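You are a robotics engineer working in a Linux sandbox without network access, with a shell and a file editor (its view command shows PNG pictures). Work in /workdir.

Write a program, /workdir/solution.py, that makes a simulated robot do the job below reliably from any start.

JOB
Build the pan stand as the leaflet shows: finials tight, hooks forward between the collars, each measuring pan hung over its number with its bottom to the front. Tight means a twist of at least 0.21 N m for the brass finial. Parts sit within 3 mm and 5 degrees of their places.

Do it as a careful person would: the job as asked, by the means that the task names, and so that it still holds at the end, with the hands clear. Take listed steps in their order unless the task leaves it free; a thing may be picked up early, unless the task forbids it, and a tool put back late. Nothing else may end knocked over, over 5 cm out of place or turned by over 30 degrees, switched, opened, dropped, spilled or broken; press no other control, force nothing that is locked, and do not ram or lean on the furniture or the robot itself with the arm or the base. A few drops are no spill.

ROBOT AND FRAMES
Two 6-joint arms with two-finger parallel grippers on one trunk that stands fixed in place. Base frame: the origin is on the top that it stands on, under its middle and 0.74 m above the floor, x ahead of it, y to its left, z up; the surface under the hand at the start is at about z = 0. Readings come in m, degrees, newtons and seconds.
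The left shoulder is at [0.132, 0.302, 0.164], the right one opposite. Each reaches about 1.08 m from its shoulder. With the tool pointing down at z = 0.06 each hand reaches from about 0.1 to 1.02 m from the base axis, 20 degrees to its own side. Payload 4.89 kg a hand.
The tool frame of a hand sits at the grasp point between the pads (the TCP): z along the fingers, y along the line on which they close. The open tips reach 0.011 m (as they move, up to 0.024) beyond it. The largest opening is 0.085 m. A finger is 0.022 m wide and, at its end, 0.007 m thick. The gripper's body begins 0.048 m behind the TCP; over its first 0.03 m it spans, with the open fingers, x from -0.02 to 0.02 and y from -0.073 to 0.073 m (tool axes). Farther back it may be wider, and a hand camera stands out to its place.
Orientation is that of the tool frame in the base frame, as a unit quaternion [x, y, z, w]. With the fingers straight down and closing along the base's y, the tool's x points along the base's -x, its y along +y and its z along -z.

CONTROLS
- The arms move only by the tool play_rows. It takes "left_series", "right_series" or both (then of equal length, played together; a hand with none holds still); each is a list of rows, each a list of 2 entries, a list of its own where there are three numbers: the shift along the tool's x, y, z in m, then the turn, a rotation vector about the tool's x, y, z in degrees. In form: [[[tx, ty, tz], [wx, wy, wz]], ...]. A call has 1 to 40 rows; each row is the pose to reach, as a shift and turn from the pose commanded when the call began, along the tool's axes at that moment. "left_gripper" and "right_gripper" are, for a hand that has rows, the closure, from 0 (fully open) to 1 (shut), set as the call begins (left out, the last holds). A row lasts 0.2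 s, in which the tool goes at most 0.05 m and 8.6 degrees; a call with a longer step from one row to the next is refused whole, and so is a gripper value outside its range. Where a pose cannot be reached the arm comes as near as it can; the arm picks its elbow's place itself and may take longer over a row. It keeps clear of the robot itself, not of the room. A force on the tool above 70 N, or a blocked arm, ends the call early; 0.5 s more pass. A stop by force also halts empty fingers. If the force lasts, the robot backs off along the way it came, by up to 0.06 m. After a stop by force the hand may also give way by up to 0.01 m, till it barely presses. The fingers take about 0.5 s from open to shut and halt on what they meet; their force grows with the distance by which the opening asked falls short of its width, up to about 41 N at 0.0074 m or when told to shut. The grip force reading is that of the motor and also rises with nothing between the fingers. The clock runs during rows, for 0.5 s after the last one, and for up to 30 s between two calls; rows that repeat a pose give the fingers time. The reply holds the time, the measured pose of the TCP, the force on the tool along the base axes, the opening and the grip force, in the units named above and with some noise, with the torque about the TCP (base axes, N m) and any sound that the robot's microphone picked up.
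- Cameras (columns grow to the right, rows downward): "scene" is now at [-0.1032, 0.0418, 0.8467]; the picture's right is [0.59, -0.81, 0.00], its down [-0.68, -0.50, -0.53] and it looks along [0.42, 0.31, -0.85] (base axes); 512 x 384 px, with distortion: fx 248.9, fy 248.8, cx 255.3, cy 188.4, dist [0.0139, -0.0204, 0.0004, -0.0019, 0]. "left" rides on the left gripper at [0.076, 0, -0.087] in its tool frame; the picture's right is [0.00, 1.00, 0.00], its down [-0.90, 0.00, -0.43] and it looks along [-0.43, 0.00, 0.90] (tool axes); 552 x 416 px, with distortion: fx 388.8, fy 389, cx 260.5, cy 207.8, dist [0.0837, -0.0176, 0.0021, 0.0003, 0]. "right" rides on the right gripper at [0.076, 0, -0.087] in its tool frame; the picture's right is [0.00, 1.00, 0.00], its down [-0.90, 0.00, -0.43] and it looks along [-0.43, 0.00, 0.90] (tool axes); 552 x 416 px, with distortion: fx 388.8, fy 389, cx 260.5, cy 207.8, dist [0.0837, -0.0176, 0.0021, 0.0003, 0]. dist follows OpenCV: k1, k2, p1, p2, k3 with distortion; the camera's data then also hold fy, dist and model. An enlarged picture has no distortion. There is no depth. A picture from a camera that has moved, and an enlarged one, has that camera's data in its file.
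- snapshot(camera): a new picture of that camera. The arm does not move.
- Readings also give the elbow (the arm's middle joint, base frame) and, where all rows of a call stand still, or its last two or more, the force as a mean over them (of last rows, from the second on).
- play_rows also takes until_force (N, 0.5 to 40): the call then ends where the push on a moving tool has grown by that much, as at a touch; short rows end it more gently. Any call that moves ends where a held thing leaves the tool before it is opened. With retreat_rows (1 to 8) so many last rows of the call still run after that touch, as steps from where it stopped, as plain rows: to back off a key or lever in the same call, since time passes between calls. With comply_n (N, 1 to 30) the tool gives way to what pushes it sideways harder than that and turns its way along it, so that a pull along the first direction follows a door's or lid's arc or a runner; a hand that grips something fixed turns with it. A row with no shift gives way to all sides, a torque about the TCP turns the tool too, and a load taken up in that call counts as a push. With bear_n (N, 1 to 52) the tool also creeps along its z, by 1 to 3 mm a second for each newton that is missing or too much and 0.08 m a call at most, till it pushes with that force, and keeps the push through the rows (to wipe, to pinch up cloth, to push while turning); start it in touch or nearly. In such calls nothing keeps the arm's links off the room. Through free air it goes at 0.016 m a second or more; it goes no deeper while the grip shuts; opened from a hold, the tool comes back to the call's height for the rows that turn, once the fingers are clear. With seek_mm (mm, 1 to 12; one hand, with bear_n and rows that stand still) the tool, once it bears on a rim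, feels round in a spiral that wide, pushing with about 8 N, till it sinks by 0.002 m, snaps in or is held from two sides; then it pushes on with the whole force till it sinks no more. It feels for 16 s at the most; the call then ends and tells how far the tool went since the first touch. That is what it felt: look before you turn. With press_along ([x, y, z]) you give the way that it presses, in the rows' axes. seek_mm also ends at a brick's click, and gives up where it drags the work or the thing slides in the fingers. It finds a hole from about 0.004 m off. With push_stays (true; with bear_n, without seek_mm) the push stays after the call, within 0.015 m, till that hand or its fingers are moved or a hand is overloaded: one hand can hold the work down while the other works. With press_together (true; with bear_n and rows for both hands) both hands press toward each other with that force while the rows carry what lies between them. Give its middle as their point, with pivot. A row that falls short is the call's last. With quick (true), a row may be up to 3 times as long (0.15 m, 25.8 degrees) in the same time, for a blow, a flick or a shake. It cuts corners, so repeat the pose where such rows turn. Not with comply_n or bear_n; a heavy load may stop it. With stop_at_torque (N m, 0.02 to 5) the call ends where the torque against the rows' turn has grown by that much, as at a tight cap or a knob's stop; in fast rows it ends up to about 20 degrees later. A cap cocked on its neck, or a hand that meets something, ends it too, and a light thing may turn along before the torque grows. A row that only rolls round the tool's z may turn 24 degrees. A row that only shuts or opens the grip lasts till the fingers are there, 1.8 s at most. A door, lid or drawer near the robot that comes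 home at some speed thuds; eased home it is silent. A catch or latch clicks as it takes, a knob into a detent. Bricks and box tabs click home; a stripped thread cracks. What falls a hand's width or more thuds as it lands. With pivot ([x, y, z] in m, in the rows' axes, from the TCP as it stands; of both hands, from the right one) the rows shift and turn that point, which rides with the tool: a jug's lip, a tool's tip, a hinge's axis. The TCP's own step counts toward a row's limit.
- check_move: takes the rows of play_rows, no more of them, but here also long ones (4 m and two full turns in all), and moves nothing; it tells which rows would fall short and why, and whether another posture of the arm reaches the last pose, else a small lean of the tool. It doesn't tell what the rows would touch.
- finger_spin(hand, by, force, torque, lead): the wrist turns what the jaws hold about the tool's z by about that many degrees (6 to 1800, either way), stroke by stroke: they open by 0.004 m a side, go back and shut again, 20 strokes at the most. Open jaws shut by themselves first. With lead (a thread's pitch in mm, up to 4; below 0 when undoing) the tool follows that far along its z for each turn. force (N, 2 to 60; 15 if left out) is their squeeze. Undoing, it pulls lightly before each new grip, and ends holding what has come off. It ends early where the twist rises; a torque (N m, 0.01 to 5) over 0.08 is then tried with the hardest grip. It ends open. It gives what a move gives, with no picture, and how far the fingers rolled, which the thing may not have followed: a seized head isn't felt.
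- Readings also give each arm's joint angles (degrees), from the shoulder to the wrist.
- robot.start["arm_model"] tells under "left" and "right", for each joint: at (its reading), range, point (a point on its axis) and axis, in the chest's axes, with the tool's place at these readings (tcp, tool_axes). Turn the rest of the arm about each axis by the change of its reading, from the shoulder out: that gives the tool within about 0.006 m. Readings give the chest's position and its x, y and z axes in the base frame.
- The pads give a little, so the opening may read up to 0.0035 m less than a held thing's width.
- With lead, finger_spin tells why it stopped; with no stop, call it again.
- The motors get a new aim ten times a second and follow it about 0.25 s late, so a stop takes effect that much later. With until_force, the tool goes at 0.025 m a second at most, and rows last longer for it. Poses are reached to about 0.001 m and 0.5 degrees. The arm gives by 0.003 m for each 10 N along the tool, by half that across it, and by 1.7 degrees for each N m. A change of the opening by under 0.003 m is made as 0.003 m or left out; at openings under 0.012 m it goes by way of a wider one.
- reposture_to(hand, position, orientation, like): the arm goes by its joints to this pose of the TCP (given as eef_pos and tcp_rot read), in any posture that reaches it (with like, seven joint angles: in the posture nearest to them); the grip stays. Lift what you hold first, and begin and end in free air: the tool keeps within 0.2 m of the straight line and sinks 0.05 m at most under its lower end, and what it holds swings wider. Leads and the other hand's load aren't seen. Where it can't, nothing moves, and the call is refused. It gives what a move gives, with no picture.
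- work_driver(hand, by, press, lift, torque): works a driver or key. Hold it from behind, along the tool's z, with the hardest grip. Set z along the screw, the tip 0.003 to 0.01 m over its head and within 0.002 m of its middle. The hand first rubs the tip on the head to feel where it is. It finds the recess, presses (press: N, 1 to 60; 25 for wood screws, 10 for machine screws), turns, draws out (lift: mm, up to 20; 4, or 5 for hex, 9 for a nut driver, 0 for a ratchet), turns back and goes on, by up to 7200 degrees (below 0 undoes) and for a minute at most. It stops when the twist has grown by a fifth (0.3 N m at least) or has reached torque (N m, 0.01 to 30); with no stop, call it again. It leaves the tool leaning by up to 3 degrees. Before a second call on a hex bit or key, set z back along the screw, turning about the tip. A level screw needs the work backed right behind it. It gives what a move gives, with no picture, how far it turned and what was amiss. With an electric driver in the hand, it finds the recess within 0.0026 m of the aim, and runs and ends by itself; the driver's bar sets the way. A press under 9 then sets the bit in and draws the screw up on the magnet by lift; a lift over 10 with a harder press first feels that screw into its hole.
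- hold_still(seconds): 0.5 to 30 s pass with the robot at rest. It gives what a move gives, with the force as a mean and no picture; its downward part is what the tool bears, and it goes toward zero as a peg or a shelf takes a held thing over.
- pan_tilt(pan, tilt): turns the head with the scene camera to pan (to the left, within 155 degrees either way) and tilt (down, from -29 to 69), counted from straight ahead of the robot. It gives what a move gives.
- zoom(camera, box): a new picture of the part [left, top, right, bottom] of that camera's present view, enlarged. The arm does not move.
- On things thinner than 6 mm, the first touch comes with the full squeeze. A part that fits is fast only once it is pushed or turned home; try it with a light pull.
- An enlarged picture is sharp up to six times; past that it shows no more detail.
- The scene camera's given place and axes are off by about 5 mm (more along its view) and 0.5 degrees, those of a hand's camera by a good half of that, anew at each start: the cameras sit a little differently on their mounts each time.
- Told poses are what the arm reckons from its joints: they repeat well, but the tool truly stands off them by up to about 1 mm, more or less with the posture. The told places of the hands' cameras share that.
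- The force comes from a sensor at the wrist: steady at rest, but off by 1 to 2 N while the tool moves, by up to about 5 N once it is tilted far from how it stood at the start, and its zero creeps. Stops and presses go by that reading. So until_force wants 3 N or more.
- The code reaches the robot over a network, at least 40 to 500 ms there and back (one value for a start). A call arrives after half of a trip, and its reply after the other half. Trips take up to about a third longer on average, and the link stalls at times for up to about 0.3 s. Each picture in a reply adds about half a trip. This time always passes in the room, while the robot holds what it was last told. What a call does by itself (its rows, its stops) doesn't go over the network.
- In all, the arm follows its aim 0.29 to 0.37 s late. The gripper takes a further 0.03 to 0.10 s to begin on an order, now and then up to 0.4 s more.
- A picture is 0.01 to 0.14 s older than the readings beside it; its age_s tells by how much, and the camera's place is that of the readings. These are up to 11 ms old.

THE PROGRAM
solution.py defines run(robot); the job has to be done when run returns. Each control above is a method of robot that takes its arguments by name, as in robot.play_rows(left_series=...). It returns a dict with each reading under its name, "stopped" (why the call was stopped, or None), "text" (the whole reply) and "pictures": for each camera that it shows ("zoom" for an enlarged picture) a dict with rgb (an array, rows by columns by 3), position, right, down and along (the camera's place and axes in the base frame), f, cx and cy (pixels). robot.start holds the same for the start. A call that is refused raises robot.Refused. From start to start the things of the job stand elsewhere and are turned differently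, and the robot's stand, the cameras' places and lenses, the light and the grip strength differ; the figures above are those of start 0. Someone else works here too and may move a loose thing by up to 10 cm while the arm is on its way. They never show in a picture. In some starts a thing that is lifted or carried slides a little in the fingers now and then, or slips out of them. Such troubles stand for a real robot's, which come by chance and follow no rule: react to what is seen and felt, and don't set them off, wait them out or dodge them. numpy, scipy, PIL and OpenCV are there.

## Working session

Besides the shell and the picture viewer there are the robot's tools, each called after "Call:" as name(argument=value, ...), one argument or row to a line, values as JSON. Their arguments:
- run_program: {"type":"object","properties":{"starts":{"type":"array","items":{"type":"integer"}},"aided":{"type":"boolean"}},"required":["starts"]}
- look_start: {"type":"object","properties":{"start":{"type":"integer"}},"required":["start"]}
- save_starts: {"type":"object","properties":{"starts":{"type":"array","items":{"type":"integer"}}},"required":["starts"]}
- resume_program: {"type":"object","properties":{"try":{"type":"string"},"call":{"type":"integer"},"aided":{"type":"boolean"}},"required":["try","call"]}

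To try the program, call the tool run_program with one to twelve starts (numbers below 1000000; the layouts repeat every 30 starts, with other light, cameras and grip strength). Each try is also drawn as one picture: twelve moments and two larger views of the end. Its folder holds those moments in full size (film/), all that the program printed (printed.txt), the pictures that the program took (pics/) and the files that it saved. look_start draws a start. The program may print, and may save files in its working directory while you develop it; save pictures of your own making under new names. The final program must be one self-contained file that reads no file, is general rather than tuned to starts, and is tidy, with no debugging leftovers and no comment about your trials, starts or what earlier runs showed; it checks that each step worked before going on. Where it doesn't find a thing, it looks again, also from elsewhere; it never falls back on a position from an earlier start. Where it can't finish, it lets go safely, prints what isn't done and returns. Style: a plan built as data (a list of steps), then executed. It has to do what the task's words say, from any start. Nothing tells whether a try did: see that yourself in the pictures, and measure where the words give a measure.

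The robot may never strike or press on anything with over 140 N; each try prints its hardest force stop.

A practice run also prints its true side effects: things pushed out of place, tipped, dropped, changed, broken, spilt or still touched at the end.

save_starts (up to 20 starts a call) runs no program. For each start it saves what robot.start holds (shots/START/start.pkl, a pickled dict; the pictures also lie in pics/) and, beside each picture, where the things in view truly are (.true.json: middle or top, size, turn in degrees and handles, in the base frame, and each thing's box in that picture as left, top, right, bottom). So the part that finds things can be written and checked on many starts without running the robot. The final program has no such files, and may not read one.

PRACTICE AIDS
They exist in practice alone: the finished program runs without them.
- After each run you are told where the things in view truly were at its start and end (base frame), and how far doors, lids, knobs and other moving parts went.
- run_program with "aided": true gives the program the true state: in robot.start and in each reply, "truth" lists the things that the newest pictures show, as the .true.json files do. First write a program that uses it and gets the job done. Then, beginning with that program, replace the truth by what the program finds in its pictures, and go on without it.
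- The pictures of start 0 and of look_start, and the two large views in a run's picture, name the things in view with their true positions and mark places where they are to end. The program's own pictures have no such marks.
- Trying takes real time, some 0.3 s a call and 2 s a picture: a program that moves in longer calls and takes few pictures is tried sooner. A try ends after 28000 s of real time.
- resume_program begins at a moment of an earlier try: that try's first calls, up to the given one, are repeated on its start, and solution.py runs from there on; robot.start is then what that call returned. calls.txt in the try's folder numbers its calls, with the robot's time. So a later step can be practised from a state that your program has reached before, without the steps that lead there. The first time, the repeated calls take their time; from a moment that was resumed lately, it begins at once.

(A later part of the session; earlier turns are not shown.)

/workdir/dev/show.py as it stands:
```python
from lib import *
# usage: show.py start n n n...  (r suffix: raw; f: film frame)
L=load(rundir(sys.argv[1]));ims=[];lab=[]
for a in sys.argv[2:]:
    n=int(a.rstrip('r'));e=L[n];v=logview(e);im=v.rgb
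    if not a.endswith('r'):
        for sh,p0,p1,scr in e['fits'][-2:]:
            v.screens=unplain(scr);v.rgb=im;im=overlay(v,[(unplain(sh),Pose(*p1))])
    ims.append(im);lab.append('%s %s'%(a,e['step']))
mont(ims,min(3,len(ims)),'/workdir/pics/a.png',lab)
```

```bash
cd /workdir; cat src/80_job.py
```

```text
# ---------------------------------------------------------------- the steps

TRIES = 8
SWAY = (4, 3, 0, 0, 0, 0.7)
TIGHT = 0.3
PITCH = 1.25
PECKS = sorted((0.0012 * np.array([i + j / 2, 0.866 * j, 0]) for i in range(-3, 4) for j in range(-3, 4) if abs(i + j) < 4),
               key=lambda offset: round(np.hypot(offset[0], 1.05 * offset[1]), 5))


def grips_from(points, yaws, tilts, openings):
    return [(Pose(point, down(yaw, tilt)), opening)
            for tilt in tilts for yaw in yaws for point in points for opening in openings]


def apart(first, here, second, there):
    """The gap, seen from above, between the main bodies of two parts at two poses; below 0 they overlap."""
    bodies = [(part.solids()[0].half[:2], pose.levelled()) for part, pose in ((first, here), (second, there))]
    gaps = []
    for (size, pose), (other_size, other) in (bodies, bodies[::-1]):
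        seen = pose.inv() @ other
        gaps += list(np.abs(seen.p[:2]) - np.abs(seen.R[:2, :2]) @ other_size - size)
    return max(gaps)


class Builder(Handler):

    def stand(self, foot):
        """The finished stand's posts and rail, on a foot."""
        solids = [block([-10, y - 10, 0], [10, y + 10, 245]) for y in SOCKETS] + [block([-10, -172, 222], [12, 172, 238])]
        return [solid.placed(foot) for solid in solids]

    def choose_site(self):
        """Where the foot has to stand for the arm to get at all of the stand. If need be, the rail's board gives way."""
        kin, here = self.hand.kin, self.foot.pose
        boards = [self.parts[name] for name in ('rail board', 'hook board', 'pan board')]
        tools = [Pose([0, y, z], down(0)) for y in (-0.16, -0.1, 0, 0.1, 0.16) for z in (0.26, 0.3)]
        sweep = [kin.solve(Pose(kin.points[0] + turn(Z, a) @ [0.45, 0, 0.13], down(a))) for a in range(-40, 70, 6)]

        def arm_room(foot):
            q = [kin.solve(foot @ tool) for tool in tools]
            if any(angles is None for angles in q):
                return -1
            return min(kin.clearance(q, self.fixtures).min(), kin.clearance(sweep, self.stand(foot)).min(), 0.025)

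        def merit(foot):
            shift = max(np.linalg.norm((foot @ [0, y, 0] - here @ [0, y, 0]) * [1, 5, 0]) for y in (-0.16, 0.16))
            gaps = np.minimum([apart(self.foot, foot, board, board.pose) for board in boards], 0.008)
            return arm_room(foot) + gaps @ [regard, 2, 2] - 0.03 * shift

        self.site = here
        for regard in (2, 0.15):
            for scale in (2, 2, 1, 1, 0.5, 0.5):
                steps = itertools.product((0, 0.015, -0.015), (0, 0.006, -0.006), (0, 2, -2))
                self.site = max((flat(self.site.p + scale * np.array([x, y, 0]), self.site.yaw + scale * yaw)
                                 for x, y, yaw in steps), key=merit)
            if arm_room(self.site) > 0.016:
                break

    def clear_site(self):
        """Moves the rail's board a little and lays the rail on it, if they are where the foot has to go."""
        board, rail = self.parts['rail board'], self.rail
        if rail.pose is None:
            self.lay_rail()
        if apart(self.foot, self.site, board, board.pose) < 0.004:
            steps = sorted(itertools.product(np.arange(0, 0.036, 0.005), range(-21, 22, 3)), key=lambda s: np.hypot(s[0] / 0.05, s[1] / 30))
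            goal = max((flat(board.pose.p + x * X, board.pose.yaw + yaw) for x, yaw in steps),
                       key=lambda goal: min(apart(self.foot, self.site, board, goal), 0.01))
            if np.abs((board.pose.inv() @ rail.pose @ [[0, -0.07, 0], [0, 0.07, 0]])[:, 0]).max() > 0.02:
                self.study_rail()
                self.lay_rail()
            rail.rest(board, board.pose.inv() @ rail.pose)
            grips = grips_from([[0, y, 0.0205] for y in (0, -0.03, 0.03)], (90, -90), [0], [FULL_OPENING])
            self.drag(board, grips, 0.066, lambda: goal)
            rail.rest(None, rail.pose)
            self.search(rail)
        if apart(self.foot, self.site, rail, rail.pose) < 0.012:
            self.study_rail()
            self.lay_rail()

    def lay_rail(self):
        """Lays the rail on its board."""
        rail, board = self.rail, self.parts['rail board']
        self.look_round()
        for _ in range(4):
            if rail.pose is None:
                self.locate(rail)
            if np.abs((board.pose.inv() @ rail.pose @ [[0, -0.07, 0], [0, 0.07, 0]])[:, 0]).max() < 0.004:
                return
            self.rearrange(rail, lambda pose: True)
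        raise Trouble('the rail is not on its board')

    def slide_foot(self, free):
        """Draws the foot to its site by those of its sockets that are empty."""
        foot = self.foot

        def goal():
            socket, other, there = foot.pose @ [0, y, 0], foot.pose @ [0, -y, 0], self.site @ [0, y, 0]
            swing = np.degrees(np.arctan2(np.cross(socket - other, there - other)[2], (socket - other) @ (there - other)))
            return foot.pose.turned(Z, swing, socket).shifted((there - socket) * [1, 1, 0])

        for _ in range(5):
            off = {y: np.linalg.norm((self.site @ [0, y, 0] - foot.pose @ [0, y, 0]) * [1, 0.5, 0]) for y in free}
            for y in sorted(free, key=lambda y: -off[y]):
                grips = grips_from([[0.002, y, 0.054]], [0], (30, 36, 24, 42), [0.05])
                if off[y] > 0.006 and self.choose(foot, grips):
                    break
            else:
                return
            self.drag(foot, grips, 0.028, goal)

    def insert(self, seat, rim, force):
        """Lowers the held part into a seat. Where it stands on the rim, it is lifted and tried a little aside."""
        for offset in PECKS[:7]:
            self.put(seat.shifted(offset + (rim + 0.004) * Z), until_force=force)
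            if self.lower(seat.shifted(offset), force) < 0.004:
                return
            self.put(seat.shifted(offset + (rim + 0.004) * Z))
        self.put(seat.shifted((rim + 0.03) * Z))
        raise Trouble('the %s does not go into its place' % self.held.name)

    def landed(self, part, base, seat, point=(0, 0, 0), within=0.005):
        """Finds a part if it is lost, and tells whether it has come to rest in its seat."""
        if part.pose is None:
            self.locate(part)
        local = base.pose.inv() @ part.pose
        if self.held is part or np.linalg.norm(local @ point - seat @ point) > within \
                or min(seat.gap(local @ Pose(R=like))[1] for like in part.likes) > 20:
            return False
        part.rest(base, seat)
        return True

    def set_post(self, name, y):
        """Stands a post in the socket at y along the foot."""
        post, foot = self.parts[name], self.foot
        seat = Pose([0, y, FLOOR])
        grips = grips_from([[0, 0, 0.187]], [0], (25, 31, 19, 37), [0.04])
        grips += [(Pose([0, 0, 0.118], down(0, tilt)) @ Pose([0, 0, -back]), 0.034) for back in (0.022, 0.025) for tilt in (60, 52, 68)]
        if self.landed(post, foot, seat):
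            return
        self.take(post, lambda: grips, 0.016, [foot.pose @ seat, foot.pose @ seat.shifted(0.075 * Z)], lift=0.075)
        over = foot.pose @ seat.shifted(0.07 * Z)
        views = self.inspect([over @ Pose([0.012, -0.2 * y, 0.004]), over], (3, 0.4, 3, 0.3, 3, 0.3),
                             [[-0.045, -0.045, -0.03], [0.045, 0.045, 0]], (0.008, 0.016, 0.024, 0.032, 0.04))
        foot.pose = fit(views, FOOT_MARKS, foot.pose, [2, 2, 0, 0, 0, 0.5])
        self.put(over)
        self.insert(foot.pose @ seat, 0.026, 15)
        self.let_go(0.04)
        self.confirm(post, foot, seat)

    def confirm(self, part, base, seat, slack=None, point=(0, 0, 0), within=0.006):
        """Makes sure that a part, or a point of it, has stayed where it was let go."""
        for lean in (None, 30, 50):
            part.rest(base, seat)
            view = self.look() if lean is None else self.look_from(
                camera_over(part.pose.p + part.top * Z, 0.2, lean, side) for side in (0, -45, 45))
            if view and self.refit(part, [view], slack, point) and np.linalg.norm(part.local @ point - seat @ point) < within:
                return
        part.lose()
        raise Trouble('the %s has not stayed in its place' % part.name)

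    def study_rail(self):
        """Finds out how the rail is rolled; afterwards its z runs along the holes."""
        rail = self.rail
        yaw = wrap(rail.pose.yaw, 180)
        views = []
        for leans in ((0, 8, 16), (32, 40, -30)):
            view = self.look_from(camera_over(rail.pose.p, 0.33, lean, yaw, yaw) for lean in leans)
            if view:
                ends = [rail.pose @ [[-0.04, y - 0.05, 0], [0.04, y + 0.05, 0]] for y in (-0.14, 0.14)]
                views += [view] + [self.look(end) for end in ends]
        pose = fit(views, BAR, flat(rail.pose.p, yaw), (6, 6, 6, 2, 18, 2), spreads=(1, 0.5, 0.2, 0, 0))
        pose = fit(views, BAR, rail.unshifted(views, pose), (1, 1, 1, 0.3, 3, 0.3), spreads=(0.3, 0, 0))
        rolls = [pose, pose.nudged([0, 0, 0, 0, -90, 0])]
        holes = [support(views, HOLES, pose) for pose in rolls]
        print('   rail', round(support(views, BAR, pose), 2), pose, holes)
        if support(views, BAR, pose) < rail.enough or max(holes) < 1.5 * min(holes):
            rail.origin = rail.pose
            rail.lose()
            raise Trouble('the holes of the rail are not to be made out')
        rail.pose = rolls[int(np.argmax(holes))]

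    def rail_grips(self):
        side = Pose(R=turn(Y, 90 * (self.rail.pose.R[2, 0] > 0.7)))
        grips = grips_from([[0, 0, 0.0178], [0, 0, 0.02]], (90, -90), (15, 25, 0, -15, 35), (0.032, 0.025))
        return [(side @ grip, opening) for grip, opening in grips]

    def find_stud(self, post):
        """Measures how a post leans and returns the pictures of its top."""
        top = post.pose @ [0, 0, 0.21]
        view = self.look_from(Pose(top + [x, 0, 0.06], down(0, tilt)) for x, tilt in ((0.025, 25), (0.04, 30), (0.06, 35)))
        post.rest(self.foot, Pose([0, np.copysign(0.16, post.local.p[1]), FLOOR]))
        if view:
            views, fingers = [view, self.look(top + [[-0.02, -0.02, 0], [0.02, 0.02, 0]])], view.screens
            view.screens = views[1].screens = fingers + (self.rail.solids() if self.rail.base else [])
            leans = [post.pose.nudged([0, 0, 0, x, y, 0]) for x in (0, 0.7, -0.7) for y in (0, 0.7, -0.7)]
            post.pose = max((fit(views, POST, lean, (0.2, 0.2, 0, 0.4, 0.4, 1)) for lean in leans), key=lambda pose: post.score(views, pose))
            if self.refit(post, views, (0.2, 0.2, 0, 0.3, 0.3, 1)):
                view.screens = views[1].screens = fingers
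                return views
        raise Trouble('the %s is not in its socket' % post.name)

    def rail_is_on(self):
        """Looks at both studs and tells whether they come through the holes of the rail."""
        rail, views = self.rail, [view for post in self.posts for view in self.find_stud(post)]
        if rail.base is None or not self.refit(rail, views, (4, 3, 0, 0, 0, 1.5)):
            return False
        studs = np.array([rail.pose.inv() @ post.pose @ [0, 0, 0.207] for post in self.posts])
        print('   studs', np.round(studs * 1000, 1).tolist())
        return np.abs(np.abs(studs[:, :2]) - [0, 0.16]).max() < 0.0045

    def set_rail(self):
        """Lowers the rail onto the studs. If an end comes down on a tip, the rail tips over to the other end, whose
        post has play enough to follow while the first end is tried a little aside."""
        hand, rail, foot = self.hand, self.rail, self.foot
        seat = foot.pose @ Pose([0, 0, FLOOR + 0.207])
        over = seat.shifted(0.045 * Z)
        if self.held is not rail:
            if rail.pose is None and not self.landed(rail, foot, foot.pose.inv() @ seat, within=0.012):
                self.lay_rail()
            if self.rail_is_on():
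                return
            if rail.base is None:
                self.study_rail()
        self.take(rail, self.rail_grips, 0.014, [seat, over], slack=(8, 8, 1, 0.15, 0.15, 0.4))
        self.inspect([over @ Pose([0.015, 0.01, 0.005]), over], (3, 0.4, 1.5, 0.3, 0, 0.3))
        # Its rounded edges make the rail look a little farther from the camera than it is.
        self.grip = self.grip.shifted(0.0014 * unit(self.mount.p - self.grip.p))
        a, b = (post.pose @ [0, 0, 0.222] for post in self.posts)
        level = flat([*(a + b)[:2] / 2, seat.p[2]], np.degrees(np.arctan2(a[0] - b[0], b[1] - a[1])))
        pose, axis, height = level, level.R[:, 0], 0.026
        for offset in PECKS:
            self.put(pose.shifted(offset + height * Z))
            idle = hand.torque
            stopped = pose is level and self.put(pose.shifted(offset + 0.014 * Z), 0.015, until_force=7)
            tipping = (hand.torque - idle) @ axis
            short = 0.022 if stopped else self.lower(pose.shifted(offset), 8)
            print('   peck', offset * 1000, round(tipping, 2), round(short * 1000, 1), hand.force)
            if short < 0.005:
                break
            if short < 0.016 and pose is level:
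                pose = level.turned(axis, 3.5 * np.sign(tipping))
                self.put(pose.shifted(offset + (short + 0.001) * Z))
            height = short + 0.005
            self.put(pose.shifted(offset + height * Z))
        else:
            self.put(pose.shifted(0.045 * Z))
            raise Trouble('the rail does not go onto the studs')
        if offset.any():
            self.put(level.shifted(0.003 * Z), 0.01)
            self.lower(level, 8)
        self.let_go(0.03)
        self.confirm(rail, foot, foot.pose.inv() @ seat, SWAY, within=0.012)
        if not self.rail_is_on():
            raise Trouble('a stud does not come through the rail')

    def start_finial(self, finial, post, grips):
        """Sets a finial on the tip of a stud."""
        if self.held is not finial:
            self.find_stud(post)
        tip = flat(post.pose @ [0, 0, 0.222])
        over = tip.shifted(0.014 * Z)
        self.take(finial, lambda: grips, 0.028, [tip.shifted(-0.008 * Z), tip.shifted(0.03 * Z)])
        self.inspect([over @ Pose([0.025, 0.012, 0.005]), over], (3, 0.4, 1.5, 0.3, 0.5, 0.3),
                     [[-0.025, -0.025, 0], [0.025, 0.025, 0.02]])
        self.put(tip.shifted(0.004 * Z), until_force=5)
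        short = self.lower(tip.shifted(-0.002 * Z), 5)
        print('   short', short, self.hand.force)
        if abs(short) > 0.004:
            self.put(over)
            raise Trouble('the %s does not meet its stud' % finial.name)

    def spin(self, by):
        """Turns what is between the fingers along the thread and tells whether it has become tight."""
        hand = self.hand
        reply = hand.read(self.robot.finger_spin(hand='left', by=by, force=15, torque=TIGHT, lead=float(np.copysign(PITCH, by))))
        hand.aim = hand.pose
        return 'twist' in (reply['stopped'] or '')

    def set_finial(self, name, post):
        """Screws a finial down on a stud."""
        hand, finial, post = self.hand, self.parts[name], self.parts[post]
        grips = grips_from([[0, 0, 0.0262]], (0, 45, -45, 90, -90), [0], [0.05])
        seat = Pose([0, 0, 0.214])
        if self.landed(finial, post, seat, within=0.012):
            self.reach(finial, lambda: grips, slack=(2, 2, 4, 0, 0, 0))
        else:
            self.start_finial(finial, post, grips)
        home = self.foot.pose @ (post.local.p + seat.p + grips[0][0].p)
        for _ in range(6):
            tight = self.spin(1200)
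            print('   spun', hand.pose.p - home, hand.force)
            if tight or hand.pose.p[2] < home[2] - 0.005:
                break
            hand.line(Pose([*home[:2], hand.aim.p[2]], hand.aim.R), 0.02)
        if tight and hand.pose.p[2] > home[2] + 0.003:
            self.spin(-1800)
            tight = False
        self.let_go(0.045, 0.04)
        self.confirm(finial, post, seat, (2, 2, 3, 0, 0, 0))
        if not tight:
            raise Trouble('the %s is not tight' % name)

    def set_hook(self, y):
        """Lowers a hook between two collars. It is held by the fingers' corners, which fit between them too."""
        rail, seat = self.rail, Pose([0, y, 0.0092])
        grips = [(Pose(R=down(yaw, tilt)) @ Pose([0.0022, 0, -0.0165]), 0.032) for tilt in (35, 28) for yaw in (90, -90)]
        goals = [rail.pose @ seat, rail.pose @ seat.shifted(0.04 * Z)]
        spare = sorted((hook for hook in self.hooks[::-1] if hook.base is not rail),
                       key=lambda hook: (hook.tries // TRIES, hook.pose is not None))
        hook = self.held or next((hook for hook in spare if hook.tries < TRIES
                                  and (hook.pose is None or self.choose(hook, grips, goals, [rail]))), spare[0])
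        hook.tries += 1
        if self.landed(hook, rail, seat):
            return
        self.take(hook, lambda: grips, 0.019, goals, [rail], lift=0.04)
        over = rail.pose @ seat.shifted([0.002, 0, 0.034])
        views = self.inspect([over @ Pose([0.018, 0.01, 0.004]), over], None, [[-0.025, -0.02, 0], [0.04, 0.02, -0.05]])
        if not self.refit(rail, views, SWAY):
            raise Trouble('the rail is not to be seen under the hook')
        self.set_down(rail.pose @ seat)
        self.let_go(0.032)
        self.refit(rail, [self.look()], SWAY)
        self.confirm(hook, rail, seat, (1, 3, 2, 1, 2, 2))

    def hook_at(self, y):
        return next((hook for hook in self.hooks if hook.base is self.rail and abs(hook.local.p[1] - y) < 0.01), None)

    def find_wire(self, hook):
        """Measures how a hook sits on the rail."""
        rail = self.rail
        for lean in (45, 55, 35):
            view = self.look_from([camera_over(hook.pose @ (WIRE[2] / 1000), 0.17, lean, rail.pose.yaw, rail.pose.yaw)])
            views = view and [view, self.look(hook.pose @ [[0, -0.04, 0.01], [0.04, 0.04, -0.055]])]
            if view and self.refit(rail, views, SWAY) and self.refit(hook, views, (0.3, 2, 0.3, 1, 2, 2)):
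                print('   seen', hook.local)
                return
        hook.likely = [hook.pose]
        hook.lose()
        raise Trouble('the %s is not to be seen on the rail' % hook.name)

    def find_pans(self):
        for name in PANS:
            if self.parts[name].pose is None:
                self.search(self.parts[name], self.parts['pan board'].pose.p, (0.26, 0.22))

    def hang_pan(self, name, y):
        """Threads a pan's ring onto the wire of the hook at y along the rail."""
        hand, pan, rail = self.hand, self.parts[name], self.rail
        if not self.hook_at(y):
            self.set_hook(y)
        hook = self.hook_at(y)
        radius, depth = np.array(PANS[name]) / 1000
        ring = np.array([radius + HANDLE / 1000, 0, 0.0015 - depth])
        low, tip = WIRE[2:] / 1000
        way = unit(tip - low)

        def hung(point, lean):
            R = turn(Y, -lean) @ np.array([Z, -Y, X]).T
            return hook.pose @ Pose(point - R @ ring, R)

        hanging = hook.pose.inv() @ hung(low - [0.0035, 0, 0.0035], -370 * depth)
        if self.landed(pan, hook, hanging, ring, 0.008):
            return
        if self.held is not pan:
            self.find_wire(hook)
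        grips = [(Pose([0, 0, 0.015 - depth], down(yaw, tilt)) @ Pose((0.007 - finger_tip(2 * radius)) * Z), 2 * radius + 0.018)
                 for tilt in (12, 0, 24, -12) for yaw in (150, -150, 130, -130, 170, -170, 110, -110)]
        self.take(pan, lambda: grips, 2 * radius, [hook.pose @ hanging, hung(tip + 0.02 * way, 12)], [hook])
        print('   width', hand.opening)
        before = hung(tip + 0.015 * way, 12)
        self.inspect([before.shifted([0.025, 0.012, 0.012]), before], (3, 0.4, 2, 1.5, 3, 1.5),
                     ring + [[-0.03, -0.03, 0], [0.03, 0.03, 0]])
        threading = [hung(tip + 0.005 * way, 12), hung(tip - 0.008 * way, 12), hung(low + 0.001 * way, 5), hung(low, -8)]
        seat = hung(low - 0.004 * Z, -8)
        passed = list(itertools.takewhile(lambda pose: not self.put(pose, 0.02, until_force=5), threading))
        short = self.lower(seat, 4) if len(passed) > 2 else 1
        print('   short', short, hand.force)
        if not -0.003 < short < 0.0055:
            for pose in passed[::-1] + [before]:
                self.put(pose, 0.02)
            raise Trouble('the ring of the %s does not go over the wire' % name)
        self.let_go(2 * radius + 0.014)
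        self.confirm(pan, hook, hanging, (2, 2, 2, 3, 4, 4), ring)

    def check_pans(self):
        """Looks at the whole stand and notes any pan that has come off meanwhile."""
        self.withdraw()
        for pan in map(self.parts.get, PANS):
            if pan.base and self.gone(pan):
                pan.likely = [pan.pose]
                pan.lose()

    def withdraw(self):
        """Sets down what is still held and takes the open hand well away, to where its camera has the stand in view."""
        if self.held:
            self.put_back()
        foot = self.foot.pose or Pose([0.3, self.hand.pose.p[1], 0])
        for lean, distance in itertools.product((50, 60, 40), (0.4, 0.35)):
            away = camera_over(foot.p + 0.15 * Z, distance, lean, foot.yaw, foot.yaw)
            if self.room(away, FULL_OPENING) > ROOM and self.hand.route(away, FULL_OPENING):
                return self.hand.go(away, opening=FULL_OPENING)


def attempt(builder, name, step, *arguments):
    try:
        step(*arguments)
        return True
    except (Trouble, ValueError, builder.robot.Refused) as trouble:
        print('%s: %s' % (name, trouble))
        if isinstance(trouble, Slipped):
            builder.forget()
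        return False


def execute(builder, plan):
    """Tries each step several times; after every second try, what is still held is put back."""
    done = {name: False for name, *_ in plan}
    for name, needed, *action in plan:
        for count in range(TRIES):
            done[name] = attempt(builder, name, *action)
            if done[name]:
                break
            if builder.held and count % 2:
                attempt(builder, 'putting back', builder.put_back)
        if needed and not done[name]:
            break
    attempt(builder, 'withdrawing', builder.withdraw)
    undone = [name for name in done if not done[name]]
    print('Not done: ' + ', '.join(undone) if undone else 'The pan stand is built.')


def run(robot):
    builder = Builder(robot)
    look = ('looking round', False, builder.look_round)
    # Each step: its name, whether all that follow depend on it, the action and its arguments.
    plan = [('clearing the way', True, builder.park_right_arm),
            ('finding the wall', True, builder.find_wall),
            ('finding the parts', True, builder.survey),
            ('calibrating the camera', True, builder.calibrate),
            ('choosing a site', True, builder.choose_site),
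            ('clearing the site', True, builder.clear_site),
            ('foot', True, builder.slide_foot, (-0.16, 0.16)), look,
            ('post 1', True, builder.set_post, 'post 1', -0.16),
            ('foot', True, builder.slide_foot, (0.16,)), look,
            ('post 2', True, builder.set_post, 'post 2', 0.16), look,
            ('rail', True, builder.set_rail), look,
            ('finial 1', False, builder.set_finial, 'finial 1', 'post 2'),
            ('finial 2', False, builder.set_finial, 'finial 2', 'post 1'), look]
    plan += [('hook %d' % k, False, builder.set_hook, y / 1000) for k, y in enumerate(SEATS, 1)]
    pans = [(name, False, builder.hang_pan, name, y / 1000) for name, y in zip(PANS, SEATS)]
    plan += [('finding the pans', False, builder.find_pans), look, *pans, ('checking the pans', False, builder.check_pans), *pans]
    execute(builder, plan)
```

```bash
cd /workdir; grep -n -E "^==|move |sweep|swept|hook board|SLIP|DROP|rouble|^hook" runs/048_start1028/notes.txt | cut -c1-230 | tail -75
```

```text
92:   refit hook board [94, 95, 96, 97, 98, 99] 0.66  [ 0.7 -0.3  0.2] mm [ 0.1   0.09 -0.2 ] deg
120:== 16 finial 2 #310 t=727
135:== 17 looking round #340 t=928
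136:== 18 hook 1 #353 t=948
146:== 19 hook 2 #376 t=985
151:hook 2: what was held has slipped out of the fingers
152:   SLIP hook 3 hand [505.9 375.2 129.9] mm [ 88.   -27.67 179.66] deg part [506.2 380.9 114.3] mm [-2.16 -0.3  -0.33] deg from [390.8  81.7  75. ] mm [-1.8  -0.09 -0.05] deg
153:== 19 hook 2 #388 t=1008
155:   refit hook board [137, 138, 139, 140, 141, 142] 0.69  [1.4 0.  0.5] mm [-0.07  0.13 -0.18] deg
168:   move left hook 3 [422.9 361.3  29.2] mm [ -0.21 -54.36  -1.31] deg tool [458.  363.   46.7] mm [ 114.67    0.36 -155.18] deg to [ 486.3 -193.1   11.8] mm [ 91.62 -26.71  83.2 ] deg tool [ 464.2 -162.9   28.5] mm [-103.24  -
170:   move right hook 3 [421.4 359.7  14.4] mm [ 34.83 -71.56 -41.48] deg tool [449.6 350.8  41.8] mm [-95.81  33.   179.09] deg to [501.8  27.5  18.8] mm [-90.   0. -90.] deg tool [480.   -4.2  30.7] mm [ 103.24  -44.91 -180.  ]
172:   move left hook 3 [422.4 411.3  34.6] mm [-136.51   64.35  132.18] deg tool [425.5 386.9  50. ] mm [ -6.31  -0.   171.47] deg to [ 486.  -144.1    9.5] mm [ 93.17  23.02 105.47] deg tool [ 454.9 -147.    21.2] mm [-122.11   
174:   move left hook 3 [421.7 413.3  30.1] mm [-127.86   69.89  143.81] deg tool [430.  381.9  46.6] mm [-176.89  -31.69  161.92] deg to [ 418.9 -131.2   10. ] mm [135.46  43.94 127.2 ] deg tool [ 393.4 -150.5   27.4] mm [  87.89
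176:   move left hook 3 [420.9 414.5  28. ] mm [-132.76   71.98  138.66] deg tool [426.9 383.3  44.8] mm [156.34 -36.78 174.9 ] deg to [ 418.9 -131.2   10. ] mm [135.46  43.94 127.2 ] deg tool [ 393.5 -148.8   29.9] mm [  87.89  -
178:   move left hook 3 [421.  415.9  28.2] mm [-137.98   73.09  133.56] deg tool [433.2 397.3  46.6] mm [  82.33  -21.48 -144.91] deg to [501.    2.1  21.8] mm [105.61  42.88 128.49] deg tool [484.9  -6.2  44.4] mm [ -33.83    0.
181:   move left hook 3 [421.1 419.5  29. ] mm [-140.57   73.87  130.97] deg tool [433.3 401.   47.3] mm [  82.48  -21.49 -144.97] deg to [501.2   2.3  21.9] mm [105.52  43.56 127.68] deg tool [485.1  -6.2  44.5] mm [ -32.73    0.
184:hook 2: the fingers did not get round the hook 3
185:== 19 hook 2 #504 t=1422
195:== 20 hook 3 #528 t=1477
201:hook 3: what was held has slipped out of the fingers
202:   SLIP hook 1 hand [425.3 100.5 134.3] mm [  87.29  -32.19 -179.39] deg part [425.5 107.4 119.2] mm [-2.38  0.52 -2.81] deg from [387.5 -14.2  75. ] mm [-2.03  0.06  0.03] deg
203:== 20 hook 3 #540 t=1499
205:   refit hook board [183, 184, 185, 186, 187, 188] 0.69  [ 1.6  0.1 -0.3] mm [-0.08  0.09 -0.06] deg
218:   move left hook 1 [439.2 378.   15.2] mm [ 52.28 -49.93 -69.81] deg tool [472.9 392.5  33.2] mm [-100.48  -54.93  175.91] deg to [493.   -6.6  23.7] mm [ 61.62 -26.71  83.2 ] deg tool [487.8  29.4  42.3] mm [  46.76   44.7  
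220:   move left hook 1 [421.3 361.4  12.7] mm [ 11.83 -77.55 -17.08] deg tool [442.3 360.5  27.4] mm [ 172.77  -32.93 -175.67] deg to [ 483.1 -185.9   10.8] mm [ 77.18 -49.85 117.19] deg tool [ 469.3 -176.6   30.3] mm [ 21.08   0
223:   move left hook 1 [421.5 361.1  14.4] mm [ -3.74 -77.61   0.38] deg tool [441.3 359.9  32.8] mm [176.69 -33.   179.9 ] deg to [ 483.2 -185.9   10.8] mm [ 77.36 -50.06 116.68] deg tool [ 471.7 -174.1   32.4] mm [ 20.61   0.  
226:   move left hook 1 [421.3 361.7  13.1] mm [ -1.71 -76.25  -1.76] deg tool [442.2 360.6  27.7] mm [ -3.69  33.   179.5 ] deg to [ 483.4 -186.    10.9] mm [ 77.91 -50.65 115.22] deg tool [ 469.9 -176.4   30.3] mm [-160.74   -0.
229:   move left hook 1 [421.3 361.3  13.4] mm [  2.4  -77.4   -5.59] deg tool [443.  363.4  27.1] mm [ 175.77  -43.99 -178.31] deg to [ 481.  -185.5   10.1] mm [ 74.61 -44.33 126.69] deg tool [ 468.5 -176.4   30.5] mm [ 31.45   0
232:   move left hook 1 [421.5 361.6  13.6] mm [-14.67 -76.32  10.79] deg tool [442.8 356.5  27.2] mm [178.28 -43.95 176.47] deg to [ 481.2 -185.5   10.1] mm [ 74.73 -44.86 125.98] deg tool [ 468.8 -176.3   30.5] mm [ 30.55   0.  
235:   move left hook 1 [421.  361.9  13.5] mm [-17.95 -76.09  13.25] deg tool [445.4 358.9  28. ] mm [179.42 -54.88 174.51] deg to [ 409.1 -135.8    9.2] mm [ 74.45 -37.88 133.39] deg tool [ 396.6 -125.1   32.4] mm [ 41.45  -0.  
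238:hook 3: the fingers did not get round the hook 1
239:== 20 hook 3 #651 t=1760
240:   move right hook 3 [421.  422.4  27.5] mm [-143.79   74.92  127.81] deg tool [424.2 401.   47.4] mm [-103.81   42.83  163.72] deg to [ 482.  -146.9    7.9] mm [103.53  29.25 138.9 ] deg tool [ 467.7 -156.    32. ] mm [126.62
242:   move left hook 3 [420.9 428.6  25.7] mm [-142.1    73.73  129.27] deg tool [431.9 437.1  37.1] mm [-80.7  -42.7  140.83] deg to [496.3  11.7  53.6] mm [74.41 43.07 51.73] deg tool [499.5   1.8  67.9] mm [-146.47   -0.    14
245:   move right hook 3 [421.3 429.5  28.1] mm [-152.13   76.16  119.82] deg tool [424.2 409.7  45.9] mm [-104.01   42.81  163.57] deg to [ 482.5 -146.8    8.1] mm [104.09  31.04 137.97] deg tool [ 469.7 -155.4   30. ] mm [129.02
247:   move left hook 3 [421.1 427.6  28. ] mm [-170.12   77.41  102.  ] deg tool [430.5 439.2  40. ] mm [-75.48 -53.16 137.18] deg to [492.9  10.2  55.2] mm [76.22 30.03 41.49] deg tool [498.5   0.5  70.1] mm [-127.66   -0.    14
250:   move left hook 3 [421.  421.4  27.9] mm [164.18  77.4   77.02] deg tool [439.2 420.2  40.6] mm [-35.11  31.95 137.89] deg to [388.2  34.3  75. ] mm [-1.83  0.    0.  ] deg tool [377.7  18.6  81.7] mm [ -68.98   28.33 -138.4
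254:   refit hook board [238, 239, 240, 241, 242, 243] 0.70  [ 1.2  0.1 -0.4] mm [-0.15  0.13  0.06] deg
268:   move left hook 3 [420.  306.4  36.6] mm [-73.89 -46.71 -22.99] deg tool [428.7 280.5  38.6] mm [-177.95  -32.59  169.9 ] deg to [388.2  34.3  75. ] mm [-1.83  0.    0.  ] deg tool [408.7  42.   58.4] mm [-77.06  -9.09 120.9
270:   move left hook 3 [420.4 313.3  33.5] mm [-76.25 -48.51 -21.56] deg tool [424.2 288.4  39.3] mm [-28.59  32.96 172.69] deg to [388.2  34.3  75. ] mm [-1.83  0.    0.  ] deg tool [410.   36.7  59.3] mm [ 104.26    9.86 -120.7
272:hook 3: the fingers did not get round the hook 3
273:== 20 hook 3 #777 t=2277
274:   move left hook 3 [419.8 315.   32.2] mm [-76.42 -51.13 -20.81] deg tool [420.6 290.6  40.2] mm [-27.99  22.02 175.31] deg to [388.2  34.3  75. ] mm [-1.83  0.    0.  ] deg tool [410.1  33.6  59.5] mm [  95.87    4.81 -121.7
277:   move left hook 3 [420.1 315.8  32.3] mm [-77.43 -49.62 -19.99] deg tool [432.6 320.6  45.6] mm [-23.77  26.75 143.46] deg to [388.2  34.3  75. ] mm [178.17   0.     0.  ] deg tool [387.9  24.7  90.6] mm [-91.83  24.01 180. 
281:   refit hook board [266, 267, 268, 269, 270, 271] 0.68  [ 1.2 -0.1 -0.1] mm [-0.13  0.09 -0.13] deg
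295:   move left hook 3 [421.1  32.9  20.5] mm [ 177.29   52.37 -177.91] deg tool [398.9  31.8  49.7] mm [  85.51   -0.   -174.49] deg to [500.4  30.   21.4] mm [153.17  23.02 105.47] deg tool [490.4  -4.1  30.8] mm [ 117.89  -63.
303:   refit hook board [282, 283, 284, 285, 286, 287] 0.07 FAILED [-8.  10.2 -0.1] mm [-1.27 -0.01 -0.04] deg
304:   spot hook board [282, 283, 284, 285, 286, 287] [0.1  0.09 0.09] FAILED
321:   move left hook 3 [498.7  42.1  15.4] mm [-95.53  -0.48 -90.64] deg tool [498.8  42.3  38.5] mm [ -5.73  22.   179.48] deg to [386.7 -13.7  75. ] mm [-1.83  0.    0.  ] deg tool [386.  -36.8  74.8] mm [ 88.17 -68.64 180.  ] 
326:   refit hook board [307, 308, 309, 310, 311, 312] 0.07 FAILED [-5.8 10.3 -0.3] mm [ 0.32 -0.04 -0.05] deg
327:   spot hook board [307, 308, 309, 310, 311, 312] [0.1  0.09 0.08] FAILED
344:hook 3: the hook 3 is not to be found
345:== 20 hook 3 #988 t=3107
347:   refit hook board [328, 329, 330, 331, 332, 333] 0.07 FAILED [-7.   9.9 -0.3] mm [-0.99  0.01 -0.  ] deg
348:   spot hook board [328, 329, 330, 331, 332, 333] [0.1  0.09 0.08] FAILED
368:hook 3: the hook 3 is not where it was
369:== 20 hook 3 #1058 t=3457
371:   refit hook board [356, 357, 358, 359, 360, 361] 0.07 FAILED [-12.    5.4  -0.1] mm [ 1.34 -0.06 -0.01] deg
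372:   spot hook board [356, 357, 358, 359, 360, 361] [0.1  0.09 0.08] FAILED
386:hook 3: the hook 3 is not where it was
387:== 20 hook 3 #1081 t=3510
389:   refit hook board [366, 367, 368, 369, 370, 371] 0.08 FAILED [-11.9  13.2  -0.4] mm [ 1.03 -0.11 -0.02] deg
390:   spot hook board [366, 367, 368, 369, 370, 371] [0.1  0.09 0.08] FAILED
404:hook 3: the hook 3 is not where it was
405:== 20 hook 3 #1106 t=3566
407:   refit hook board [376, 377, 378, 379, 380, 381] 0.06 FAILED [-6.2  4.  -0.4] mm [0.81 0.07 0.  ] deg
408:   spot hook board [376, 377, 378, 379, 380, 381] [0.1  0.09 0.08] FAILED
422:hook 3: the hook 3 is not to be found
423:== 21 hook 4 #1134 t=3632
424:hook 4: there is no room to take the hook 1
425:== 21 hook 4 #1136 t=3677
427:   refit hook board [388, 389, 390, 391, 392, 393] 0.07 FAILED [8.8 6.3 0.3] mm [ 1.42 -0.12  0.  ] deg
428:   spot hook board [388, 389, 390, 391, 392, 393] [0.1  0.09 0.08] FAILED
441:hook 4: there is no room to take the hook 1
442:== 21 hook 4 #1158 t=3746
```

```bash
cd /workdir; sed -n 272,325p runs/048_start1028/notes.txt | cut -c1-330; ls runs/048_start1028 runs/048_start1028/film | head -40
```

```text
hook 3: the fingers did not get round the hook 3
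== 20 hook 3 #777 t=2277
   move left hook 3 [419.8 315.   32.2] mm [-76.42 -51.13 -20.81] deg tool [420.6 290.6  40.2] mm [-27.99  22.02 175.31] deg to [388.2  34.3  75. ] mm [-1.83  0.    0.  ] deg tool [410.1  33.6  59.5] mm [  95.87    4.81 -121.78] deg 0.06020797289396141 [388.2  34.3  75. ] mm [-1.83  0.    0.  ] deg
   GONE hook 3 258
   study hook 3 [417. 289.  27.] [259, 260, 261] 0.45 [420.1 315.8  32.3] mm [-77.43 -49.62 -19.99] deg up [ 0.76 -0.22  0.61] mid [418. 290.  27.] TRUE(448 359 22 t79)
   move left hook 3 [420.1 315.8  32.3] mm [-77.43 -49.62 -19.99] deg tool [432.6 320.6  45.6] mm [-23.77  26.75 143.46] deg to [388.2  34.3  75. ] mm [178.17   0.     0.  ] deg tool [387.9  24.7  90.6] mm [-91.83  24.01 180.  ] deg 0.020000000000000018 [388.2  34.3  75. ] mm [178.17   0.     0.  ] deg
   GONE hook 3 262
   study hook 3 [418. 290.  27.] [263, 264, 265] 0.42 [420.4 312.8  34.7] mm [-77.4  -49.02 -17.16] deg up [ 0.75 -0.19  0.63] mid [419. 287.  29.] TRUE(448 359 22 t79)
   refit foot [266, 267, 268, 269, 270, 271] 0.68  [ 0.1 -0.1  0. ] mm [0.08 0.   0.  ] deg
   refit hook board [266, 267, 268, 269, 270, 271] 0.68  [ 1.2 -0.1 -0.1] mm [-0.13  0.09 -0.13] deg
   refit pan board [266, 267, 268, 269, 270, 271] 0.86  [0.7 0.1 0.4] mm [-0.07 -0.07  0.04] deg
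   refit rail board [266, 267, 268, 269, 270, 271] 0.80  [ 0.1 -0.  -0.7] mm [-0.01  0.06  0.06] deg
   refit 25 ml pan [266, 267, 268, 269, 270, 271] 0.58  [-0.8 -0.   0. ] mm [-0.23  0.    0.  ] deg
   refit 40 ml pan [266, 267, 268, 269, 270, 271] 0.74  [-0.5 -0.1  0. ] mm [-0.23  0.    0.  ] deg
   refit 60 ml pan [266, 267, 268, 269, 270, 271] 0.70  [-0.7 -0.3  0. ] mm [-0.14  0.    0.  ] deg
   refit 80 ml pan [266, 267, 268, 269, 270, 271] 0.68  [-0.3 -0.   0. ] mm [-0.09  0.    0.  ] deg
   change [0.1266 0.6522 0.013 ] 5.1
   change [0.124  0.7482 0.013 ] 0.6
   change [0.491  0.1737 0.0156] 0.7
   change [0.3017 0.5409 0.0241] 0.4
   changes 266 TRUE(392 35 24 t127) TRUE(448 359 22 t79)
   study hook 3 [127. 652.  13.] [272, 273, 274] 0.09 [106.5 631.5  28.1] mm [ 163.94   74.45 -100.73] deg up [-0.96 -0.26 -0.05] mid [106. 656.  18.] 
   study hook 3 [376.  35.  51.] [275, 276, 277] 0.53 [421.1  32.9  20.5] mm [ 177.29   52.37 -177.91] deg up [-0.79 -0.02 -0.61] mid [395.  35.  26.] TRUE(392 35 24 t127)
   move left hook 3 [421.1  32.9  20.5] mm [ 177.29   52.37 -177.91] deg tool [398.9  31.8  49.7] mm [  85.51   -0.   -174.49] deg to [500.4  30.   21.4] mm [153.17  23.02 105.47] deg tool [490.4  -4.1  30.8] mm [ 117.89  -63.78 -180.  ] deg 0.06020797289396153 None
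   #836 play_rows | stopped in row 3 (left hand): touch
   #837 play_rows | stopped in row 1 (left hand): touch
   #838 play_rows | stopped in row 2 (left hand): touch
   #839 play_rows | stopped in row 1 (left hand): touch
   short 0.03450130943062901 [ 0.3 -1.5 -2.3]
   study hook 3 [478.  15.  23.] [279, 280, 281] 0.29 [505.1  25.2  26.2] mm [-93.05 -12.83 -85.7 ] deg up [ 0.22 -0.97  0.07] mid [480.  14.  27.] TRUE(478 11 19 t90) TRUE(479 16 19 t90) TRUE(472 30 19 t90)
   refit foot [282, 283, 284, 285, 286, 287] 0.68  [-0.1 -0.   0. ] mm [0.09 0.   0.  ] deg
   refit hook board [282, 283, 284, 285, 286, 287] 0.07 FAILED [-8.  10.2 -0.1] mm [-1.27 -0.01 -0.04] deg
   spot hook board [282, 283, 284, 285, 286, 287] [0.1  0.09 0.09] FAILED
   refit pan board [282, 283, 284, 285, 286, 287] 0.85  [0.8 0.3 0.1] mm [-0.09  0.11  0.1 ] deg
   refit rail board [282, 283, 284, 285, 286, 287] 0.80  [-0.2  0.  -0.7] mm [-0.01  0.04  0.11] deg
   refit 25 ml pan [282, 283, 284, 285, 286, 287] 0.58  [-0.7 -0.1  0. ] mm [-0.28  0.    0.  ] deg
   refit 40 ml pan [282, 283, 284, 285, 286, 287] 0.74  [-0.5 -0.5  0. ] mm [-0.12  0.    0.  ] deg
   refit 60 ml pan [282, 283, 284, 285, 286, 287] 0.70  [-0.7 -0.5  0. ] mm [-0.21  0.    0.  ] deg
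   refit 80 ml pan [282, 283, 284, 285, 286, 287] 0.68  [-0.2 -0.4  0. ] mm [0.02 0.   0.  ] deg
   change [0.3491 0.0365 0.0249] 115.6
   change [0.475  0.0373 0.0249] 145.2
   change [0.4285 0.1294 0.0249] 129.4
   change [ 0.401  -0.0553  0.0201] 94.5
   changes 282 TRUE(472 30 19 t90) TRUE(448 359 22 t79)
   study hook 3 [349.  37.  25.] [288, 289, 290] 0.26 [347.6  22.1  63.5] mm [27.08  2.06 -0.34] deg up [-0.04 -0.01  1.  ] mid [358.  27.  39.] 
   study hook 3 [475.  37.  25.] [291, 292, 293] 0.37 [498.7  42.1  15.4] mm [-95.53  -0.48 -90.64] deg up [ 0.01 -1.   -0.01] mid [474.  32.  16.] TRUE(472 30 19 t90) TRUE(467 32 19 t90)
   study hook 3 [428. 129.  25.] [294, 295, 296] 0.23 [428.8 129.8  65.7] mm [111.53  46.58  -4.2 ] deg up [-0.73 -0.05  0.69] mid [434. 122.  40.] TRUE(459 36 19 t90)
   study hook 3 [401. -55.  20.] [297, 298, 299] 0.27 [387.6 -43.4  75.9] mm [116.16   9.66   5.67] deg up [-0.17  0.1   0.98] mid [382. -37.  50.] 
   study hook 3 [395.  35.  26.] [300, 301, 302] 0.32 [351.4  73.7  25.1] mm [  6.62 -58.7  -72.22] deg up [ 0.85 -0.49  0.16] mid [367.  52.  32.] TRUE(462 45 19 t90) TRUE(476 52 19 t90)
   move left hook 3 [498.7  42.1  15.4] mm [-95.53  -0.48 -90.64] deg tool [498.8  42.3  38.5] mm [ -5.73  22.   179.48] deg to [386.7 -13.7  75. ] mm [-1.83  0.    0.  ] deg tool [386.  -36.8  74.8] mm [ 88.17 -68.64 180.  ] deg 0.02000000000000001 [386.7 -13.7  75. ] mm [-1.83  0.    0.  ] deg
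   GONE hook 3 303
   study hook 3 [474.  32.  16.] [304, 305, 306] 0.21 [459.8  54.2  62.6] mm [15.66 30.85 -1.22] deg up [-0.51 -0.02  0.86] mid [458.  53.  36.] TRUE(554 26 19 t90) TRUE(557 32 19 t90)
   #936 play_rows | heard: thud, thud
   refit foot [307, 308, 309, 310, 311, 312] 0.68  [-0.1 -0.2  0. ] mm [0.14 0.   0.  ] deg
runs/048_start1028:
calls.txt
film
film.png
log.pkl
notes.txt
pics
printed.txt
solution.py
states.pkl

runs/048_start1028/film:
00_0s.png
01_72s.png
02_158s.png
03_259s.png
04_416s.png
05_724s.png
06_1215s.png
07_1520s.png
08_1926s.png
09_2399s.png
10_3138s.png
11_3757s.png
```

```bash
cd /workdir/dev; python3 show.py 048_start1028 275r 278r 279r 283r 2>&1 | tail -3; grep -n -E "^#?8(2[5-9]|3[0-9]|4[0-3])\b" ../runs/048_start1028/calls.txt | cut -c1-200; sed -n 70,90p ../runs/048_start1006/notes.txt | cut -c1-220
```

```text
825:825 2479.7 s zoom
826:826 2483.4 s play_rows
827:827 2483.4 s zoom
828:828 2508.7 s play_rows
829:829 2508.8 s snapshot
830:830 2511.5 s play_rows
831:831 2513.8 s play_rows
832:832 2516.0 s play_rows
833:833 2518.0 s play_rows
834:834 2520.1 s play_rows
835:835 2525.7 s play_rows
836:836 2526.9 s play_rows
837:837 2527.6 s play_rows
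838:838 2528.7 s play_rows
839:839 2529.4 s play_rows
840:840 2531.6 s play_rows
841:841 2533.9 s play_rows
842:842 2535.8 s play_rows
843:843 2539.9 s play_rows
   refit post 1 [61, 62] 0.71  [ 0.1 -0.   0. ] mm [ 0.05 -0.02  0.  ] deg
   refit post 2 [63, 64] 0.74  [0.1 0.  0. ] mm [ 0.05 -0.02  0.  ] deg
   refit rail [61, 62, 63, 64] 0.76  [1.1 0.4 0. ] mm [0.06 0.   0.  ] deg
   studs [[-0.7, -159.7, -0.0], [-0.5, 160.5, -0.0]]
== 14 looking round #184 t=334
== 15 finial 1 #198 t=353
   refit post 2 [71, 72] 0.80  [-0.  0. -0.] mm [0.11 0.01 0.  ] deg
   refit finial 1 [73] 0.75  [0.5 0.9 0. ] mm [0. 0. 0.] deg
   refit finial 1 [74] 0.66  [-0.1  0.2  0. ] mm [0. 0. 0.] deg
   refit finial 1 [73, 74] 0.70  [ 0.  -0.1  0. ] mm [0. 0. 0.] deg
   #212 play_rows | stops so far: 1, the hardest at 70 N stopped in row 3 (left hand): the force on the tool passed its limit at 70 N (the readings are from after the stop); the commanded pose is now the measured one
   inspect 78 [0.42 0.63 0.64 0.64] [ -0.6   0.6 -11.6] mm [ 0.    0.07 -0.04] deg
   #221 play_rows | stops so far: 1, the hardest at 70 N stopped in row 5 (left hand): touch
   short 0.0017538211294093053 [0.8 0.1 0.4]
   #222 finger_spin | stops so far: 1, the hardest at 70 N fingers rolled: 980.0 strokes: 6
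   spun [0.001  0.0002 0.0165] [ 0.6 -0.5  0.6]
   #224 finger_spin | stops so far: 1, the hardest at 70 N fingers rolled: 900.0 strokes: 6
   spun [-0.002  -0.0014  0.0129] [ 1.  -0.6 -0.2]
   #226 finger_spin | stops so far: 1, the hardest at 70 N fingers rolled: 324.0 strokes: 4 stopped: the twist at the wrist rose to the torque asked for
   spun [ 0.0003 -0.0001  0.0119] [ 0.6 -0.3  0.2]
   #227 finger_spin | stops so far: 1, the hardest at 70 N fingers rolled: -960.0 strokes: 6
```

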